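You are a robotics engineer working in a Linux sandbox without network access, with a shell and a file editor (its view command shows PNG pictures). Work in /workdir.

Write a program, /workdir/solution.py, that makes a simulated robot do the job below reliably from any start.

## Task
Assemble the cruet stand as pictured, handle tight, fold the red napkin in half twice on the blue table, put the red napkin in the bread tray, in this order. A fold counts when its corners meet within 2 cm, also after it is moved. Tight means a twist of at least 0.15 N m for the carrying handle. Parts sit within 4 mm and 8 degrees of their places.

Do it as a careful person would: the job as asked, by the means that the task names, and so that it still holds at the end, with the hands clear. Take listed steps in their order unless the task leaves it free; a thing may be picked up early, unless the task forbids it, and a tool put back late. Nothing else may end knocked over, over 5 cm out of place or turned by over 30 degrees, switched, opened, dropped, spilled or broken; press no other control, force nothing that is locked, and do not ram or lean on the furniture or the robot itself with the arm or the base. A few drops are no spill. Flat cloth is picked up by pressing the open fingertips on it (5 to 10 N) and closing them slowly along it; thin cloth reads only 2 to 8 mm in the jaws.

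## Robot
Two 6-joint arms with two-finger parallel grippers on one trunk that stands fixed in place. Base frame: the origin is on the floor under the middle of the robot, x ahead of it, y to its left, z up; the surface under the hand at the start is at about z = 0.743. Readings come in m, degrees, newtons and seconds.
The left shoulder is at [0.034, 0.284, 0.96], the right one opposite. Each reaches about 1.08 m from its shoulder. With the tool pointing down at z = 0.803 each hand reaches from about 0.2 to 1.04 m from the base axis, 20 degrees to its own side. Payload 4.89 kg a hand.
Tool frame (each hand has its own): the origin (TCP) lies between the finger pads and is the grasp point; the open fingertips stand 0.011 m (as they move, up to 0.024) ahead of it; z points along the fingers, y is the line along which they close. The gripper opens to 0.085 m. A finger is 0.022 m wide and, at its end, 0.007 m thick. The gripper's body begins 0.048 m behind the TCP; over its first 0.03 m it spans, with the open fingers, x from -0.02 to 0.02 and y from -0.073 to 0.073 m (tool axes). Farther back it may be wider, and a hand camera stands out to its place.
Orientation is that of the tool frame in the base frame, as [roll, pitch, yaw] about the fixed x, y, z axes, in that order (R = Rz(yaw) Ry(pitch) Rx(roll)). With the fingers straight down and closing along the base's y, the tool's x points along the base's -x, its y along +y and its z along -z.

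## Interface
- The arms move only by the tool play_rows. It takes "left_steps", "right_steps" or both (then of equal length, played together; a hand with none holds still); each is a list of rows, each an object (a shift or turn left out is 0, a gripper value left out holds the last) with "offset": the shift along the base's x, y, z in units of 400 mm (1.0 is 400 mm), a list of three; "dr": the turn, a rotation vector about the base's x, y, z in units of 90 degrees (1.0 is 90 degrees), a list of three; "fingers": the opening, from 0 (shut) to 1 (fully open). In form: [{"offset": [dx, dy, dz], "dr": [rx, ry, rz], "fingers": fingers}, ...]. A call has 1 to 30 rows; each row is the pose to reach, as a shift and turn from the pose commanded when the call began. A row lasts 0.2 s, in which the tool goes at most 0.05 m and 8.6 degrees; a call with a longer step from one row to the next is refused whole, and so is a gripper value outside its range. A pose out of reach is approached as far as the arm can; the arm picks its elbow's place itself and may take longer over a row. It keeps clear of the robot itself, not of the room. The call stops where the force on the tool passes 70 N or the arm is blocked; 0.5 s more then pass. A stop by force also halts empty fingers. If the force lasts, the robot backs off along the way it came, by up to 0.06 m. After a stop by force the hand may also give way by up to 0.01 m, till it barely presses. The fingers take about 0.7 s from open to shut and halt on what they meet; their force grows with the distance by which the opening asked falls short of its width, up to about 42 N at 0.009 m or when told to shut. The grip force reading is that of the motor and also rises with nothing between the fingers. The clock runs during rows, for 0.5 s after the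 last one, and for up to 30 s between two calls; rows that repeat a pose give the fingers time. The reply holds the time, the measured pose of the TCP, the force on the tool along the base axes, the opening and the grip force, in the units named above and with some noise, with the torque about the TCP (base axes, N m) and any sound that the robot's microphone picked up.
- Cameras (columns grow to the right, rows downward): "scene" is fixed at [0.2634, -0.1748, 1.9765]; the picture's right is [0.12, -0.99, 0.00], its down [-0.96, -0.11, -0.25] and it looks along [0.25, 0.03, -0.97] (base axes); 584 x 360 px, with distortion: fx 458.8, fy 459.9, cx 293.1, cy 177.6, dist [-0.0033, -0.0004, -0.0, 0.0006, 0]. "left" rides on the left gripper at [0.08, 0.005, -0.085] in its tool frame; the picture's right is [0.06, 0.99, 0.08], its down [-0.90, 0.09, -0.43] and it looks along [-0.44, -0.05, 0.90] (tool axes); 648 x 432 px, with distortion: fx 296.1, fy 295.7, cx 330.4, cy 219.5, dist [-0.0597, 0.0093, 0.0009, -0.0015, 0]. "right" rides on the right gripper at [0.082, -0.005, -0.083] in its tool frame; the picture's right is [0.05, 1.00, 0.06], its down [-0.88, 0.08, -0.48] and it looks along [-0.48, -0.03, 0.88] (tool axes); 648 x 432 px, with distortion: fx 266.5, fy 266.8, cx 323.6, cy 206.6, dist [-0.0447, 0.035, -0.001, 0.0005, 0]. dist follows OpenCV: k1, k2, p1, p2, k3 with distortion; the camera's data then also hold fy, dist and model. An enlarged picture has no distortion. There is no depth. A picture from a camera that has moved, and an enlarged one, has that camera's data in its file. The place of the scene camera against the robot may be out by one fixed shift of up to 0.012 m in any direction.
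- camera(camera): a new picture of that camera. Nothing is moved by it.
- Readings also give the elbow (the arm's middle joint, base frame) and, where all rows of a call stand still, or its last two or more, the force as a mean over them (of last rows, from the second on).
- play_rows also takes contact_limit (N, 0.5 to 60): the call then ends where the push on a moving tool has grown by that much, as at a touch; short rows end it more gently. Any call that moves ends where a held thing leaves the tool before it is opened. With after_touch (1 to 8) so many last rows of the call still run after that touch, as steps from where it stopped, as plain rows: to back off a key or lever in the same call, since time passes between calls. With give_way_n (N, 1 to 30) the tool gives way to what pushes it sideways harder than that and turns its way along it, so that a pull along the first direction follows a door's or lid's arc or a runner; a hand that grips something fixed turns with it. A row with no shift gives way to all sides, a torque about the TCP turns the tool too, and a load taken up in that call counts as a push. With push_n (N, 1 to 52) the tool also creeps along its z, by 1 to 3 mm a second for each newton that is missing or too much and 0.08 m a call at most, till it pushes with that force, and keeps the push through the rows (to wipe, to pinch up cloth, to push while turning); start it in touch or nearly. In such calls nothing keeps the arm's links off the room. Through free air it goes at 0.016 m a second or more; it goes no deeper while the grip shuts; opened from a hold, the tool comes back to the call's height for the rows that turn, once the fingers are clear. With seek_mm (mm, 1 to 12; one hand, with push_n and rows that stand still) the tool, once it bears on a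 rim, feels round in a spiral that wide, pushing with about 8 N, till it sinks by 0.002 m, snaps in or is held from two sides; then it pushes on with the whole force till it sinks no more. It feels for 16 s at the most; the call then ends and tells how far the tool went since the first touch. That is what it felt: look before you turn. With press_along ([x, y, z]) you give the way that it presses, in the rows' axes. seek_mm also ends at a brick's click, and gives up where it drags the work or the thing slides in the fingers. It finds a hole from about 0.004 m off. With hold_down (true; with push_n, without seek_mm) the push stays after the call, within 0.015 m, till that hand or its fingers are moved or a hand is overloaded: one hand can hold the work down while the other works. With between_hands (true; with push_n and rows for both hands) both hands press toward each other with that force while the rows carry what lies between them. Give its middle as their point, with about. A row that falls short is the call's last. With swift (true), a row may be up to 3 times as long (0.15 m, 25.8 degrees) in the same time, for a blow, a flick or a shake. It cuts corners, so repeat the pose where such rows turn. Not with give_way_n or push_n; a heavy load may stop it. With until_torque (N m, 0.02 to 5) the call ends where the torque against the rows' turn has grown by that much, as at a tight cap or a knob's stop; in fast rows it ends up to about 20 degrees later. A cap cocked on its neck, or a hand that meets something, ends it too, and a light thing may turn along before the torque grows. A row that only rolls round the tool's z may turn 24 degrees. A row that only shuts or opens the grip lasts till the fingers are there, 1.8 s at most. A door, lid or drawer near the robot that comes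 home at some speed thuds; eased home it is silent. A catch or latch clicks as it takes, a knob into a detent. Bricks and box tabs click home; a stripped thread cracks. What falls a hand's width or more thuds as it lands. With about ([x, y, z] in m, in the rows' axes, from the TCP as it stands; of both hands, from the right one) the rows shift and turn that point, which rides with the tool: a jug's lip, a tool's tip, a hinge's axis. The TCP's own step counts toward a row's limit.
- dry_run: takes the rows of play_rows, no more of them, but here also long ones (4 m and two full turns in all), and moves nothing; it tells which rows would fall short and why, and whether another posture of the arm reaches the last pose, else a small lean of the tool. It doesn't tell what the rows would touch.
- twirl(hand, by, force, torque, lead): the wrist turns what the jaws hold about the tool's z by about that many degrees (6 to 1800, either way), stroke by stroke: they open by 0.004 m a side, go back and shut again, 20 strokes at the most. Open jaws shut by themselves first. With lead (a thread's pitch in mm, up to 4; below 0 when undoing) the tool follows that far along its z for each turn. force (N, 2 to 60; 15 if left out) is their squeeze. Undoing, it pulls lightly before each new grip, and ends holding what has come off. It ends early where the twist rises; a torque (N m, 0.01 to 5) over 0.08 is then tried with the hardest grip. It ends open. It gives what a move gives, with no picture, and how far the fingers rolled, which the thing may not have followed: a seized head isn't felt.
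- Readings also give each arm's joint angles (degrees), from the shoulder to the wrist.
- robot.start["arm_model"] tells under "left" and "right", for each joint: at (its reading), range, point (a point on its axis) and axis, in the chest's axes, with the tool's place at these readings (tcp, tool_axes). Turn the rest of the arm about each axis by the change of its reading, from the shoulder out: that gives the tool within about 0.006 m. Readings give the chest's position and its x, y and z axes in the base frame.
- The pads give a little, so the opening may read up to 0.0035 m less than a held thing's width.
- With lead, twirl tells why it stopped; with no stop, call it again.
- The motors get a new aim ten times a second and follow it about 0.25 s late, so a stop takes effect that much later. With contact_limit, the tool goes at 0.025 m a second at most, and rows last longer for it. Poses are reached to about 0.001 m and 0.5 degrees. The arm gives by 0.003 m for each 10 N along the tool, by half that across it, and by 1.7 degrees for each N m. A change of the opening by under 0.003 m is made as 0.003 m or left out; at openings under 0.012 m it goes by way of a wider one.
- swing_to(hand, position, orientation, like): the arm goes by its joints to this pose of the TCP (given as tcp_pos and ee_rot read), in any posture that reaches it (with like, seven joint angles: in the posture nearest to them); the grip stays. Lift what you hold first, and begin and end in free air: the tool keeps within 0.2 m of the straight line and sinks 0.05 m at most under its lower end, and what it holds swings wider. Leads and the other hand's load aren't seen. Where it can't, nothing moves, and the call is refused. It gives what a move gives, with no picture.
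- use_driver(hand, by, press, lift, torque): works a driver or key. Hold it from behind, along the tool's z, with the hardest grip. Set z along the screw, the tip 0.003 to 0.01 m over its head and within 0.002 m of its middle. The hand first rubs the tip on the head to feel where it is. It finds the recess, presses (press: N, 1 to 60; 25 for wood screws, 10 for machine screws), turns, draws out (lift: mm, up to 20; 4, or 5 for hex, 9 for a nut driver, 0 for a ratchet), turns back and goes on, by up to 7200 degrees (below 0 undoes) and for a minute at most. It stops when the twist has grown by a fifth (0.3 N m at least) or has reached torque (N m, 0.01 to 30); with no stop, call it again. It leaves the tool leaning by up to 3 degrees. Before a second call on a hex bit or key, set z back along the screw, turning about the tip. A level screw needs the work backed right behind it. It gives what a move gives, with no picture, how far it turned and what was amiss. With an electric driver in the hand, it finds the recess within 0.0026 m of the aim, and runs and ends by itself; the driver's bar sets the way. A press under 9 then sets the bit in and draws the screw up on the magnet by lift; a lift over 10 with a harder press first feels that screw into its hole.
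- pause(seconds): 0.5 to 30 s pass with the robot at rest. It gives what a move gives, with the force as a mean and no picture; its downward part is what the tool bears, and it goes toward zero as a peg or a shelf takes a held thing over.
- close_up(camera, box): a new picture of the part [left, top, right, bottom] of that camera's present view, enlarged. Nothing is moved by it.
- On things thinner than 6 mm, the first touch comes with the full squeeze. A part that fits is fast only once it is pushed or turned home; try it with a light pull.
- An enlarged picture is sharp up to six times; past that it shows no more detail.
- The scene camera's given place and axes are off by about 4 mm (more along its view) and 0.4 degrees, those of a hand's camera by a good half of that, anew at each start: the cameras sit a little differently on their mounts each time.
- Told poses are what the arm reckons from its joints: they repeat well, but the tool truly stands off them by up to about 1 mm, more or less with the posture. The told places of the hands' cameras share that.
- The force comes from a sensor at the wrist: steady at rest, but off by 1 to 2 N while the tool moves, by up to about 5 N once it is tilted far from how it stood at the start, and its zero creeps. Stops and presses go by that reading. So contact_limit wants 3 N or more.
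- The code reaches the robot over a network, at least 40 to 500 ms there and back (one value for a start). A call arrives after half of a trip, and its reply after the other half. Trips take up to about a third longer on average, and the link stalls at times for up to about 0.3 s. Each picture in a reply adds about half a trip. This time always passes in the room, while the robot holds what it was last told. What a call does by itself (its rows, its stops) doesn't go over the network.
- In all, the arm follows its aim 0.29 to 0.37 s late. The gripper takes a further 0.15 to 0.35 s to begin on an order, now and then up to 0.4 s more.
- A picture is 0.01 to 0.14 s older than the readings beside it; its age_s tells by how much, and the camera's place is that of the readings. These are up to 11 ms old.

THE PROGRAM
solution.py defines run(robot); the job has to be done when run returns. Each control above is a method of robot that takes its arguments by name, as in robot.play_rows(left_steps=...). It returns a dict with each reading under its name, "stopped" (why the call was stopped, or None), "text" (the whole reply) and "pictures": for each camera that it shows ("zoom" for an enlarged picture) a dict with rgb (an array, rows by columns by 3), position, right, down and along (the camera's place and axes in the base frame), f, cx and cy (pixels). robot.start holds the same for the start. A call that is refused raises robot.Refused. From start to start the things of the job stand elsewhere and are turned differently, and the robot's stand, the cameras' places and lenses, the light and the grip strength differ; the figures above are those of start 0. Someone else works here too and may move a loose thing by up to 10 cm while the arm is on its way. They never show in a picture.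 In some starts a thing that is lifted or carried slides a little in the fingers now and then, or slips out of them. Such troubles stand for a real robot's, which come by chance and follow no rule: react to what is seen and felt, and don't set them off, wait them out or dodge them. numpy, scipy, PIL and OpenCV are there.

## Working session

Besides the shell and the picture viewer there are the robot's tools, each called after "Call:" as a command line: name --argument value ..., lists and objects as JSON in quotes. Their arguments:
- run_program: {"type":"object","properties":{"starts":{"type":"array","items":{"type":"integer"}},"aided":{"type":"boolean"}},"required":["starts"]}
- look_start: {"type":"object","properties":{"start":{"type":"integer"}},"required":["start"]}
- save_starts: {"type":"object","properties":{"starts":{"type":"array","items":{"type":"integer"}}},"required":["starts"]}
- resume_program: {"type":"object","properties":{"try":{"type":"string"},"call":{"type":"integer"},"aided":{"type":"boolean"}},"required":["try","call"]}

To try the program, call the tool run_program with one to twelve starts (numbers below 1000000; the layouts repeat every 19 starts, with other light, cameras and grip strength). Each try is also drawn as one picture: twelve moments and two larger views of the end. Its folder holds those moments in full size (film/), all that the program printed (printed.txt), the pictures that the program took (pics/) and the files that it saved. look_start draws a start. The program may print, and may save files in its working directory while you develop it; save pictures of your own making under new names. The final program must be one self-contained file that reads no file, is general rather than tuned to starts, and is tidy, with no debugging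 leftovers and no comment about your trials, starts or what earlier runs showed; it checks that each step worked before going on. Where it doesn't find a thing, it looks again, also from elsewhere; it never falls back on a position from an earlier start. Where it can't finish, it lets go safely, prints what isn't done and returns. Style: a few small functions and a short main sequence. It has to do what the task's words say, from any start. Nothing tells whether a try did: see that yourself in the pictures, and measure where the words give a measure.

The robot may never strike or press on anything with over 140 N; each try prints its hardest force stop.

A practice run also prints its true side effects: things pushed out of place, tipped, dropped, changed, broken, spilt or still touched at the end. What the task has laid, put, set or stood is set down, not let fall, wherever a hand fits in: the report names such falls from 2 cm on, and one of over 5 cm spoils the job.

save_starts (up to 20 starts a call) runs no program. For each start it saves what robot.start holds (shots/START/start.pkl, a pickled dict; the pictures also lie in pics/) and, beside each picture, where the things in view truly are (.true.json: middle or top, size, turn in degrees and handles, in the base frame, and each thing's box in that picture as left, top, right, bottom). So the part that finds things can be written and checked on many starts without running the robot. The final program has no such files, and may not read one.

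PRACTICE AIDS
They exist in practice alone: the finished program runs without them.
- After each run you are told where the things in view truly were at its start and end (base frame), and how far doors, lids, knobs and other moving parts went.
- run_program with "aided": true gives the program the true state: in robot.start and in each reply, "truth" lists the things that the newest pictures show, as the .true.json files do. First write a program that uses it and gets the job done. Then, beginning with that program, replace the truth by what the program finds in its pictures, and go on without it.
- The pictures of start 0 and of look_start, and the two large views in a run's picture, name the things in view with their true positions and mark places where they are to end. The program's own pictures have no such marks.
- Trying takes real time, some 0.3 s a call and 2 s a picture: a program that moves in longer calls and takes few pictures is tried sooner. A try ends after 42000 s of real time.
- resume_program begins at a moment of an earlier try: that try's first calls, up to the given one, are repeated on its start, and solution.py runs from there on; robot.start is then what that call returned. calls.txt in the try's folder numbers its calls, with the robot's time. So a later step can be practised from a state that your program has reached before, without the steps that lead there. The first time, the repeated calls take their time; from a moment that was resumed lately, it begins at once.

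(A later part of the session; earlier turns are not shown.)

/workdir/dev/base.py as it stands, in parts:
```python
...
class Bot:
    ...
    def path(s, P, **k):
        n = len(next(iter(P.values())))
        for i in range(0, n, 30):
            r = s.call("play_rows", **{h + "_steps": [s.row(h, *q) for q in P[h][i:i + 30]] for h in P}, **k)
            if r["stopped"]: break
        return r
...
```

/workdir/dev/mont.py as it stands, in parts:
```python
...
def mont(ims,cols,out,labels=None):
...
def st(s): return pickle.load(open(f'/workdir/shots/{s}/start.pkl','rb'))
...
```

View /workdir/v/a.jpg

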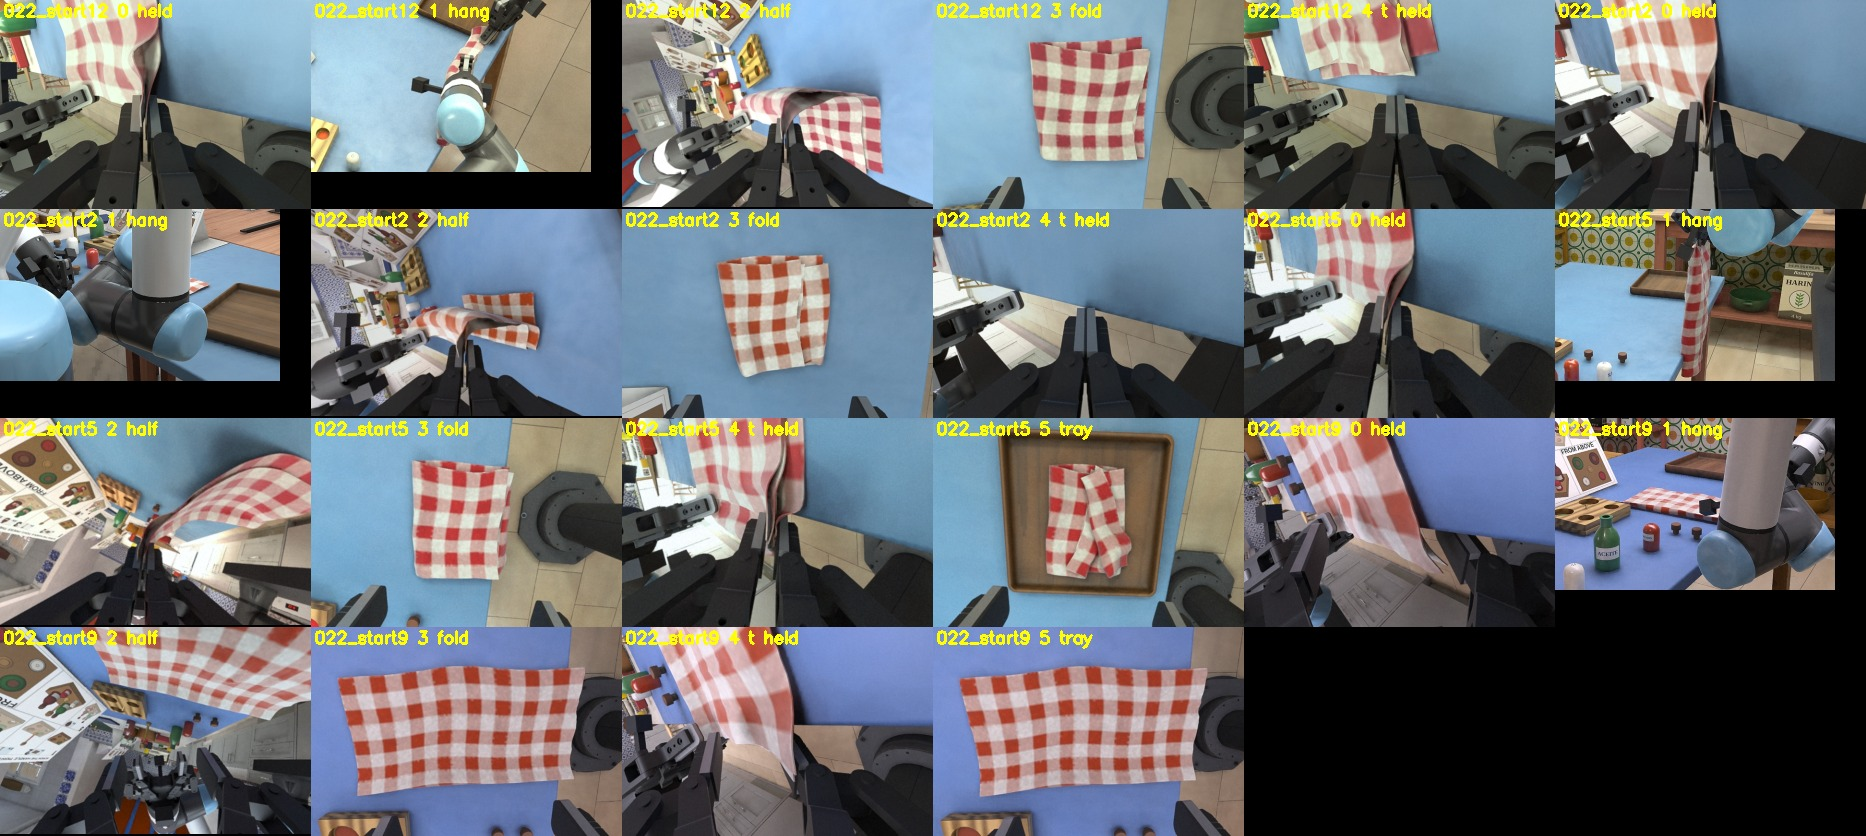

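```bash
cd /workdir && cat dev/base.py dev/ids.py dev/cloth.py
```

```text
import numpy as np, cv2, pickle, time
from scipy.spatial.transform import Rotation as Rot
np.set_printoptions(precision=4, suppress=True, linewidth=200)
UP = np.array([0, 0, 1.0])
DOWN = np.diag([-1.0, 1.0, -1.0])
def tool(yaw=0.0, lean=0.0, side=0.0):
    return Rot.from_euler("ZYX", [yaw, -lean, side], degrees=True).as_matrix() @ DOWN
def project(p, X):
    d = (np.asarray(X) - p["position"]) @ np.array([p["right"], p["down"], p["along"]]).T
    x, y = d[..., 0] / d[..., 2], d[..., 1] / d[..., 2]
    k1, k2, p1, p2, k3 = p.get("dist", np.zeros(5))
    r = x * x + y * y
    g = 1 + r * (k1 + r * (k2 + r * k3))
    u = x * g + 2 * p1 * x * y + p2 * (r + 2 * x * x)
    v = y * g + 2 * p2 * x * y + p1 * (r + 2 * y * y)
    return np.stack([p["cx"] + p["f"] * u, p["cy"] + p.get("fy", p["f"]) * v], -1)
class Bot:
    def __init__(s, robot):
        s.robot = robot; s.r = dict(robot.start); s.T = {}; s.log = []
        s.fing = {h: s.r[h + "_gripper_width"] for h in ("left", "right")}
        s.lens = {}
        s.note(robot.start)
    def note(s, r):
        s.r.update(r)
        new = {}
        for t in r.get("truth") or []: new.setdefault(t["name"], []).append(t)
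        s.T.update(new)
        for h in ("left", "right"):
            if h in (r.get("pictures") or {}):
                p = r["pictures"][h]; R = s.R(h)
                s.lens[h] = dict(p, position=R.T @ (p["position"] - s.p(h)), **{k: R.T @ p[k] for k in ("right", "down", "along")})
    def call(s, name, **k):
        r = getattr(s.robot, name)(**k); s.note(r); return r
    def p(s, h): return np.array(s.r[h + "_tcp_pos"])
    def R(s, h): return Rot.from_euler("xyz", s.r[h + "_ee_rot"], degrees=True).as_matrix()
    def w(s, h): return s.r[h + "_gripper_width"]
    def show(s, tag, h):
        extra = [l for l in s.r["text"].split("\n") if not l.startswith(("left_", "right_", "chest", "t:", "left joints", "right joints", "stopped"))]
        print(tag, h, "t", s.r["t"], s.p(h), "F", s.r[h + "_contact_force"], "M", s.r[h + "_moment"], "w", s.w(h), s.r[h + "_finger_force"], s.r["stopped"], extra)
    def row(s, h, p, R, w=None):
        d = {"offset": list((np.array(p) - s.p(h)) / 0.4), "dr": list(Rot.from_matrix(R @ s.R(h).T).as_rotvec() / (np.pi / 2))}
        if w is not None: d["fingers"] = float(np.clip(w / 0.085, 0, 1))
        return d
    def go(s, h, p, R=None, w=None, step=0.04, **k):
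        return s.go2({h: (p, R, w)}, step, **k)
    def go2(s, goals, step=0.04, **k):
        n = 1; G = {}
        for h, (p, R, w) in goals.items():
            R = s.R(h) if R is None else R
            rv = Rot.from_matrix(R @ s.R(h).T).as_rotvec()
            n = max(n, int(np.ceil(np.linalg.norm(p - s.p(h)) / step)), int(np.ceil(np.degrees(np.linalg.norm(rv)) / 7.5)))
            G[h] = (s.p(h), np.array(p), s.R(h), rv, w)
        return s.path({h: [(a + (b - a) * t, Rot.from_rotvec(rv * t).as_matrix() @ R0, w) for t in np.arange(1, n + 1) / n] for h, (a, b, R0, rv, w) in G.items()}, **k)
    def path(s, P, **k):
        n = len(next(iter(P.values())))
        for i in range(0, n, 30):
            r = s.call("play_rows", **{h + "_steps": [s.row(h, *q) for q in P[h][i:i + 30]] for h in P}, **k)
            if r["stopped"]: break
        return r
    def grip(s, h, *ws, **k):
        hs = [h] if isinstance(h, str) else h
        return s.call("play_rows", **{h + "_steps": [{"fingers": float(np.clip(w / 0.085, 0, 1))} for w in ws] for h in hs}, **k)
    def keep(s, tag, cam, p):
        s.log.append(dict(tag=tag, cam=cam, pic=p, truth=dict(s.T), **{h: (s.p(h), s.R(h), s.w(h)) for h in ("left", "right")}))
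        return p
    def pic(s, cam, tag=""):
        return s.keep(tag, cam, s.call("camera", camera=cam)["pictures"][cam])
    def zoom(s, h, X, rad, tag=""):
        if h == "scene":
            if not hasattr(s, "scene"): s.scene = (s.robot.start.get("pictures") or {}).get("scene") or s.pic("scene")
            L = s.scene; Y = np.array(X)
        else:
            if h not in s.lens: s.pic(h)
            L = s.lens[h]; Y = s.R(h).T @ (np.array(X) - s.p(h))
        u, v = project(L, Y); r = L["f"] * rad / ((Y - L["position"]) @ L["along"])
        H, W = L["rgb"].shape[:2]
        box = [int(max(0, u - r)), int(max(0, v - r)), int(min(W, u + r)), int(min(H, v + r))]
        return s.keep(tag, h, s.call("close_up", camera=h, box=box)["pictures"]["zoom"])
    def save(s):
        pickle.dump(s.log, open("log.pkl", "wb"))
    def t(s, name, i=0): return s.T[name][i]
def run(robot):
    b = Bot(robot)
    try: main(b)
    finally: b.save()
def ortho(p, c, half, z, res=0.001):
    xs = c[0] + np.arange(-half, half, res); ys = c[1] + np.arange(-half, half, res)
    X = np.stack([*np.meshgrid(xs, ys, indexing="ij"), np.full((len(xs), len(ys)), z)], -1)
    uv = project(p, X).astype(np.float32)
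    return cv2.remap(p["rgb"], uv[..., 0], uv[..., 1], cv2.INTER_LINEAR), X
IDS={3: [0.5149, 0.3116, 1.0819, 0.6536, -0.1898, 1.0045], 8: [0.4867, 0.3897, 1.0736, 0.5479, -0.1181, 0.9962], 5: [0.585, 0.3506, 1.0944, 0.5301, -0.1822, 1.0773], 17: [0.6164, 0.3903, 1.0259, 0.5483, -0.1164, 1.0608], 62: [0.5248, 0.2928, 1.0246, 0.6465, -0.2328, 1.1001], 9: [0.6012, 0.2472, 1.0194, 0.535, -0.2611, 1.0652], 2: [0.4084, 0.4336, 1.0992, 0.5599, -0.0247, 1.0513], 81: [0.6231, 0.4114, 1.0189, 0.544, -0.1355, 1.0067], 11: [0.4422, 0.457, 1.0918, 0.56, -0.0028, 1.0334], 13: [0.5135, 0.3763, 1.0384, 0.5348, -0.1683, 1.0819], 6: [0.5288, 0.1861, 1.0593, 0.6756, -0.3278, 1.0731], 14: [0.5421, 0.4105, 1.0694, 0.6362, -0.0812, 0.98], 19: [0.6049, 0.1993, 1.0939, 0.6006, -0.2657, 1.0783], 100: [0.6837, 0.3946, 1.0018, 0.6956, -0.2775, 1.0351], 24: [0.6229, 0.2953, 1.002, 0.6594, -0.1809, 1.0363], 7: [0.5659, 0.254, 1.0298, 0.5327, -0.1743, 1.0534], 0: [0.5252, 0.1959, 1.0265, 0.5008, -0.2507, 1.0749], 10: [0.5959, 0.257, 1.0267, 0.5249, -0.1964, 1.0462], 18: [0.3542, 0.6674, 1.0133, 0.5409, -0.147, 1.0633], 15: [0.4862, 0.3502, 1.0862, 0.6616, -0.1887, 1.0083], 43: [0.6893, 0.4109, 1.0137, 0.5485, -0.1169, 1.0259], 12: [0.5539, 0.2939, 1.0247, 0.6992, -0.2841, 1.0248], 16: [0.5348, 0.2845, 1.0906, 0.6742, -0.3189, 0.9946], 4: [0.5903, 0.2945, 1.0381, 0.5381, -0.1572, 0.9961], 1: [0.3627, 0.6453, 0.9873, 0.546, -0.1275, 1.0719]}
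def sid(b):
    q=np.array(b.robot.start['left_tcp_pos']+b.robot.start['right_tcp_pos'])
    return min(IDS,key=lambda k:np.abs(q-IDS[k]).sum())
def corners(b): return np.array(b.t("red napkin")["own_corners"])
def gaps(b):
    C=corners(b)*1000; f=lambda i,j:"(%d,%d,%d)"%tuple(C[j]-C[i])
    return "AB"+f(0,1)+" DC"+f(3,2)+" AD"+f(0,3)+" BC"+f(1,2)
def cs(b,tag): print(tag,b.r["t"],gaps(b),"w",b.w("left"),b.w("right"),b.r["left_finger_force"],b.r["right_finger_force"],(b.r["stopped"] or "")[:130])
def unit(v): v=np.array([v[0],v[1],0.]); return v/np.linalg.norm(v)
def head(v): return np.degrees(np.arctan2(v[1],v[0]))
def reach(w): return np.interp(w,[0,0.02,0.04,0.06,0.075,0.085],[0.024,0.0238,0.0222,0.0187,0.0148,0.011])
def pinch(b,P,R,w,z0,push=8,dw=0.008):
    b.go2({h:(np.r_[P[h][:2],z0+0.010]-reach(w)*R[h][:,2],R[h],w) for h in P})
    b.grip(list(P),w,w,w,w,w,w,w,*np.arange(w-dw,0.012,-dw),0,0,push_n=push)
def tip(p,R): return (p-0.024*R[:,2],R,None)
def lay(b,P,R,d,start,end,tag,low=0.012):
    b.go2({h:tip(P[h]+[0,0,0.17]+start*d,R[h]) for h in P},step=0.02); cs(b,tag+" lifted")
    b.path({h:[tip(P[h]+(start+(end-start)*t)*d+[0,0,0.17-(0.17-low)*t],R[h]) for t in np.linspace(0,1,15)[1:]] for h in P})
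    b.grip(list(P),0.045)
    b.go2({h:(b.p(h)+[0,0,0.10]+0.02*d,R[h],None) for h in P},step=0.03); cs(b,tag+" done")
def fold1(b,sg=1,inset=0.02,w=0.04):
    z0=b.t("blue table")["top"][2]; C=corners(b); C[:,2]=z0
    A,B,Cc,D=C
    u=unit(Cc+D-A-B); v=np.cross(UP,u)
    P={"left":(A+B)/2+(0.01+inset)*u,"right":(D+Cc)/2+(0.01-inset)*u}
    ln=max(0,np.degrees(np.arcsin((np.linalg.norm(P["right"][:2]+0.1*v[:2]-[0.06,-0.42])-0.89)/0.265).clip(0)) if np.linalg.norm(P["right"][:2]-[0.06,-0.42])>0.7 else 0); print("lean",ln)
    R={"left":tool(head(u),ln),"right":tool(head(u),ln)}
    b.go2({h:(P[h]+[0,0,0.22]+(0.12 if h=="left" else -0.12)*v-0.03*R[h][:,2],R[h],w) for h in P}); b.pic("right")
    b.go2({h:(P[h]+[0,0,0.06]-0.03*R[h][:,2],R[h],w) for h in P})
    if b.r["stopped"]: cs(b,"over")
    pinch(b,P,R,w,z0,7,0.01); cs(b,"f1 pinched")
    lay(b,P,R,sg*v,-0.1,0.085,"f1")
    return z0
def fold2(b,sg1,sg=-1,w=0.065,push=8,dw=0.008,ins=0.025,ln=18):
    z0=b.t("blue table")["top"][2]; C=corners(b); C[:,2]=z0
    A,B,Cc,D=C
    u=unit(Cc+D-A-B); v=np.cross(UP,u)
    op=C.mean(0)+sg1*ins*v+0.002*u; cr=C.mean(0)+sg1*0.135*v+0.009*u
    P={"left":cr,"right":op} if sg1>0 else {"left":op,"right":cr}
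    y=head(P["left"]-P["right"])
    R={"left":tool(y-180,ln),"right":tool(y,ln)}
    b.go2({h:(P[h]+[0,0,0.2]+(0.1 if h=="left" else -0.1)*v,R[h],w) for h in P})
    if b.r["stopped"]: cs(b,"turned")
    b.zoom("scene",b.t("red napkin")["centre"],0.12)
    b.go2({h:(P[h]+[0,0,0.03]-0.03*R[h][:,2],R[h],w) for h in P})
    if b.r["stopped"]: cs(b,"over")
    pinch(b,P,R,w,z0,push,dw); cs(b,"f2 pinched")
    lay(b,P,R,sg*u,-0.1,0.085,"f2",0.015)
    b.go2({"left":(np.array([0.5,0.35,z0+0.3]),tool(0),None),"right":(np.array(b.t("red napkin")["centre"])+[0.03,0,0.2],tool(0,-10),0.085)})
    b.zoom("scene",b.t("red napkin")["centre"],0.1); b.zoom("right",b.t("red napkin")["centre"],0.12)
```

```bash
cd /workdir && cat dev/c2.py dev/c3.py dev/e10.py; cat dev/show.py dev/shown.py dev/mont.py
```

```text
def frame(b):
    z0=b.t("blue table")["top"][2]; C=corners(b); C[:,2]=z0
    A,B,Cc,D=C
    u=unit(Cc+D-A-B); return z0,C.mean(0),u,np.cross(UP,u)
def mx(b):
    C=corners(b); return round(1000*np.linalg.norm(C[:,None]-C,axis=2).max())
def jaw(h,out,tilt=0,lean=0):
    """closing along out, camera to the hand's own side, outer finger lower by tilt"""
    x=np.cross(UP,out); x=x if (x[1]>0)==(h=="left") else -x
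    return Rot.from_rotvec(np.radians(tilt)*np.cross(UP,out)).as_matrix()@tool(head(-x),lean)
def stroke(b,O,ws,w0,push,lead=1):
    sh=[w0]*lead+list(ws); ws=list(ws)+[ws[-1]]*lead
    b.call("play_rows",**{h+"_steps":[{"offset":list(O[h]*(max(s,0.004)-max(w0,0.004))/2/0.4),"fingers":x/0.085} for x,s in zip(ws,sh)] for h in O},push_n=push)
def cpinch(b,K,O,d,z0,tilt=0,push=6,lean=0,m=0.012):
    w=d+m; R={h:jaw(h,O[h],tilt,lean) for h in K}
    for hz in (0.04,0.008+0.011*np.sin(np.radians(lean))):
        b.go2({h:(np.r_[(K[h]+(w/2-d)*O[h])[:2],z0+hz]-reach(w)*R[h][:,2],R[h],w) for h in K})
    stroke(b,O,[w]*6+list(np.arange(w-0.004,0.011,-0.004))+[0,0],w,push)
    return R
def iron(b,P,O,z0,w=0.07,push=4,lean=0,tilt=0):
    R={h:jaw(h,O[h],tilt,lean) for h in P}
    b.go2({h:(np.r_[P[h][:2],z0+0.04]-0.024*R[h][:,2],R[h],0) for h in P}); b.grip(list(P),0.002)
    b.go2({h:(np.r_[P[h][:2],z0+0.01]-0.024*R[h][:,2],R[h],None) for h in P})
    stroke(b,O,[0.002]*6+list(np.arange(0.008,w,0.005)),0.002,push)
    b.go2({h:(b.p(h)+[0,0,0.05],None,None) for h in P})
H=("left","right"); SG={"left":1,"right":-1}
def Rz(a): return Rot.from_euler("z",a,degrees=True).as_matrix()
def table(b):
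    t=b.t("blue table"); u=Rz(t["yaw"]+90)[:,0]; v=np.cross(UP,u)
    return np.array(t["top"])-t["size"][1]/2*u,u,v
def st4(b,tag,K=None):
    e,u,v=table(b); C=corners(b); K=e+((C[0]-e)@v)*v if K is None else K
    print(tag,b.r["t"],str(np.round((C-K)@np.array([u,v,UP]).T*1000).astype(int).tolist()).replace(" ",""),"max",mx(b),b.w("left"),b.w("right"),(b.r["stopped"] or "")[:150])
def slant(h,u,th,ln): return Rz(head(u))@Rot.from_euler("y",-th,degrees=True).as_matrix()@tool(-90*SG[h],ln)
def f1(b,over,yc=None,inset=0.02,w=0.04):
    z0,c,u,v=frame(b); A,B,Cc,D=corners(b)*[1,1,0]+[0,0,z0]
    P={"left":(A+B)/2+(0.01+inset)*u,"right":(D+Cc)/2+(0.01-inset)*u}
    ln=np.degrees(np.arcsin(np.clip((np.linalg.norm(P["right"][:2]+0.03*v[:2]-[0.06,-0.42])-0.89)/0.265,0,1)))
    R={"left":tool(head(u),0),"right":tool(head(u),ln)}
    b.go2({h:(P[h]+[0,0,0.22]+0.12*SG[h]*v-0.03*R[h][:,2],R[h],w) for h in P}); b.pic("right"); b.log.pop()
    b.go2({h:(P[h]+[0,0,0.06]-0.03*R[h][:,2],R[h],w) for h in P})
    pinch(b,P,R,w,z0,7,0.01)
    e,u2,v2=table(b); yc=np.clip(0,c[1]-0.06,c[1]+0.06)
    n=e+(yc-e[1])/v2[1]*v2+(0.01+inset-over)*u2+0.075*v2; u3=Rz(2)@u2
    Q={"left":n,"right":n+np.linalg.norm(P["left"]-P["right"])*u3}; R2={h:Rz(head(u3)-head(u))@R[h] for h in H}
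    b.go2({h:tip(P[h]+[0,0,0.17],R[h]) for h in H},step=0.02)
    lay(b,Q,R2,v2,-0.185,0,"f1"); st4(b,"f1")
def side(h,u,Y,P): return Rz(head(u)-SG[h]*Y)@Rot.from_euler("y",P-90,degrees=True).as_matrix()@tool(-90*SG[h])

def route(b,P,step=0.02,**k):
    cur={h:(b.p(h),b.R(h)) for h in P}; out={h:[] for h in P}
    for i in range(len(P[next(iter(P))])):
        rv={h:Rot.from_matrix(P[h][i][1]@cur[h][1].T).as_rotvec() for h in P}
        n=max(max(1,int(np.ceil(np.linalg.norm(P[h][i][0]-cur[h][0])/step)),int(np.ceil(np.degrees(np.linalg.norm(rv[h]))/7))) for h in P)
        for h in P:
            out[h]+=[(cur[h][0]+(P[h][i][0]-cur[h][0])*t,Rot.from_rotvec(rv[h]*t).as_matrix()@cur[h][1],P[h][i][2]) for t in np.arange(1,n+1)/n]; cur[h]=P[h][i][:2]
    r=b.path(out,**k); err=max(np.linalg.norm(b.p(h)-cur[h][0]) for h in P)
    if r["stopped"] or err>0.004: print("ROUTE",r["t"],round(err,3),r["stopped"],[l[:200] for l in r["text"].split("\n") if "short" in l])
def ft(b,h): return b.p(h)+0.024*b.R(h)[:,2]
def scoop(b,K,Y,P,gap=0.015,ins=0.025,w=0.06,tag=""):
    e,u,v=table(b); R={h:side(h,u,Y,P) for h in H}
    n={h:R[h][:,1]*np.sign(R[h][2,1]) for h in H}
    T={h:e+((K[h]-e)@v-SG[h]*ins)*v-gap*u for h in H}
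    at=lambda h,o,z,w:(T[h]+o*unit(-R[h][:,2])+z*UP+n[h]*w/2-reach(w)*R[h][:,2],R[h],w)
    route(b,{h:[at(h,0.05,0.04,w)] for h in H},0.04)
    route(b,{h:[at(h,o,z,w) for o,z in ((0.045,-0.03),(0,-0.034),(0,-0.034))] for h in H})
    route(b,{h:[at(h,0,0.002,w)]+[at(h,0,0.003,x) for x in (0.05,0.04,0.03,0.02,0,0,0,0)] for h in H},0.008)
    st4(b,tag+"scooped",ft(b,"right")); b.zoom("right",T["right"],0.07,tag+"held")
    return {h:ft(b,h) for h in H},R
def letgo(b,up=0.5):
    n={h:b.R(h)[:,1]*np.sign(b.R(h)[2,1]) for h in H}
    route(b,{h:[(b.p(h)+n[h]*x,b.R(h),0.022) for x in (0,0,0.003,0.008,0.01)]+[(b.p(h)+0.01*n[h]+x*unit(-b.R(h)[:,2])+z*UP,b.R(h),None) for x,z in ((0.03,0.03*up),(0.05,0.06))] for h in H},0.01)
def look(b,tag):
    z0=b.t("blue table")["top"][2]; c=np.array(b.t("red napkin")["centre"])
    route(b,{"left":[(c+[-0.1,0.3,0.25],tool(-90,20),None)],"right":[(c+[0,0.03,0.2],tool(90,-10),0.085)]},0.04)
    b.zoom("right",c,0.15,tag); print(tag,"MAX",mx(b),b.t("red napkin")["lies_open"])
def f2(b,Y,P,roll,l0):
    e,u,v=table(b); k=corners(b)[:2].mean(0); K={"right":k,"left":k+0.16*v}
    route(b,{h:[(np.array([0.52,k[1]+0.08+0.16*SG[h],e[2]+0.22]),side(h,u,Y,60),0.055)] for h in H},0.04)
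    G,R=scoop(b,K,Y,P); off=corners(b)[:2].mean(0)-G["right"]; off=k-G["right"]
    Rh={h:slant(h,u,*roll) if roll else R[h] for h in H}
    G0={h:e+((G[h]-e)@v)*v for h in H}
    at=lambda h,x,z,R:tip(G0[h]+x*u+z*UP,R[h])
    route(b,{h:[at(h,0,0.03,R),at(h,0.08,0.2,Rh),at(h,0.08,0.33,Rh),at(h,-0.02,0.33,Rh),at(h,-0.02,0.305-l0,Rh)] for h in H}); st4(b,"hang")
    b.zoom("scene",b.t("red napkin")["centre"],0.2,"hang")
    route(b,{h:[at(h,0.07,0.29-l0,Rh),at(h,0.16,0.19-l0,Rh)] for h in H},0.012); st4(b,"half")
    b.pic("right","half")
    ov=-(corners(b)[2:].mean(0)-e)@u-0.7*(corners(b)[2:,2].mean()-e[2])
    if ov>0.036: route(b,{h:[at(h,0.16+ov-0.032,0.19-l0,Rh)] for h in H},0.01); st4(b,"trim")
    k2=corners(b)[2:].mean(0); d=(k2-k)*[1,1,0]
    route(b,{h:[tip(G[h]+d+0.1*u+0.125*UP,Rh[h]),tip(G[h]+d+0.01*u+0.03*UP,R[h]),tip(G[h]+d+0.008*UP,R[h])] for h in H},0.012); st4(b,"laid")
    letgo(b); st4(b,"let")
def carry(b,Y,P,roll):
    e,u,v=table(b); k=corners(b).mean(0); K={"right":k,"left":k+0.16*v}
    route(b,{h:[(np.array([0.5,k[1]+0.08+0.16*SG[h],e[2]+0.2]),side(h,u,Y,60),0.055)] for h in H},0.04)
    G,R=scoop(b,K,Y,P,tag="t "); W=np.linalg.norm(G["left"]-G["right"])/2
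    t=b.t("bread tray inside"); c=np.r_[t["top"][:2],e[2]]; u2=Rz(t["yaw"]+90)[:,0]; v2=np.cross(UP,u2)
    Rh={h:slant(h,u,*roll) if roll else R[h] for h in H}; Rt={h:Rz(head(u2)-head(u))@Rh[h] for h in H}; Re={h:side(h,u2,Y,55) for h in H}
    at=lambda h,x,z,R:tip(c+x*u2+SG[h]*W*v2+z*UP,R[h])
    route(b,{h:[tip(G[h]+0.01*u+0.03*UP,R[h]),tip(G[h]+0.1*u+0.21*UP,Rh[h]),at(h,0.08,0.21,Rt),at(h,0.075,0.16,Rt)] for h in H}); st4(b,"t hang",ft(b,"right"))
    route(b,{h:[at(h,0.0,0.115,Rt),at(h,-0.05,0.05,Re),at(h,-0.063,0.02,Re)] for h in H},0.012); st4(b,"t laid",ft(b,"right"))
    letgo(b,0.6); st4(b,"t let",c)
def cs(b,tag):
    if b.r["stopped"]: print(tag,gaps(b),b.r["stopped"])
V={2:(0.032,72,44,None,0.05),5:(0.032,70,42,(20,52),0.05),9:(0.036,65,35,(20,52),0.06),12:(0.032,70,40,None,0.04)}
def main(b):
    ov,Y,P,roll,l0=V[sid(b)]; print(V[sid(b)])
    f1(b,ov); f2(b,Y,P,roll,l0); look(b,"fold"); carry(b,Y,P,roll); look(b,"tray")
import sys;sys.path.insert(0,'/workdir/dev')
from mont import *
import os
d=sorted(glob.glob('/workdir/runs/*'))[-1] if len(sys.argv)<2 or sys.argv[1]=='-' else glob.glob('/workdir/runs/%s*'%sys.argv[1])[0]
L=pickle.load(open(glob.glob(d+'/**/log.pkl',recursive=True)[0],'rb'))
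idx=list(range(len(L))) if len(sys.argv)<3 else list(eval(sys.argv[2]))
cols=int(sys.argv[3]) if len(sys.argv)>3 else 3
sc=float(sys.argv[4]) if len(sys.argv)>4 else 0.8
idx=[i for i in idx if i<len(L)]
mont([cv2.resize(L[i]['pic']['rgb'],None,fx=sc,fy=sc,interpolation=cv2.INTER_AREA) for i in idx],cols,'/workdir/v/a.jpg',['%d %s'%(i,L[i]['tag']) for i in idx])
print(d,len(L))
import sys;sys.path.insert(0,'/workdir/dev')
from mont import *
ds=sorted(glob.glob('/workdir/runs/*'))[-int(sys.argv[1]):]
cols=int(sys.argv[2]); sc=float(sys.argv[3]); sel=eval(sys.argv[4]) if len(sys.argv)>4 else None
ims=[];lab=[]
for d in ds:
    L=pickle.load(open(glob.glob(d+'/**/log.pkl',recursive=True)[0],'rb'))
    for i,l in enumerate(L):
        if sel is None or i in sel or i-len(L) in sel or l['tag'] in sel:
            ims.append(cv2.resize(l['pic']['rgb'],None,fx=sc,fy=sc,interpolation=cv2.INTER_AREA)); lab.append('%s %d %s'%(d.split('/')[-1],i,l['tag']))
mont(ims,cols,'/workdir/v/a.jpg',lab)
import cv2,numpy as np,pickle,sys
def mont(ims,cols,out,labels=None):
    h=max(i.shape[0] for i in ims);w=max(i.shape[1] for i in ims)
    rows=(len(ims)+cols-1)//cols
    M=np.zeros((rows*h,cols*w,3),np.uint8)
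    for k,i in enumerate(ims):
        i=np.ascontiguousarray(i).copy()
        if i.ndim==2: i=np.dstack([i]*3)
        if labels: cv2.putText(i,str(labels[k]),(3,16),0,0.55,(255,255,0),2)
        M[(k//cols)*h:(k//cols)*h+i.shape[0],(k%cols)*w:(k%cols)*w+i.shape[1]]=i
    cv2.imwrite(out,M[...,::-1],[cv2.IMWRITE_JPEG_QUALITY,92])
def st(s): return pickle.load(open(f'/workdir/shots/{s}/start.pkl','rb'))
import json,glob
def truth(s):
    T={}
    for f in glob.glob(f'/workdir/shots/{s}/pics/*.true.json'):
        for t in json.load(open(f))['things']:
            T[(t['name'],tuple(t.get('centre',t.get('top'))))]=t
    return list(T.values())
```

```bash
cd /workdir && ls runs | tail -8; ls runs/022_start5 runs/022_start5/film; python - <<'E'
import sys;sys.path.insert(0,'dev')
from mont import *
ims=[]
for s in (0,2,5,9):
    P=st(s)['pictures']
    for c in ('scene','left','right'): ims.append(P[c]['rgb'])
mont(ims,3,'v/a.jpg')
E
```

```text
019_start6
019_start9
020_start2
021_start7
022_start12
022_start2
022_start5
022_start9
runs/022_start5:
calls.txt
film
film.png
log.pkl
pics
printed.txt
solution.py

runs/022_start5/film:
00_0s.png
01_6s.png
02_23s.png
03_33s.png
04_38s.png
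05_54s.png
06_61s.png
07_73s.png
08_80s.png
09_88s.png
10_100s.png
11_100s.png
```

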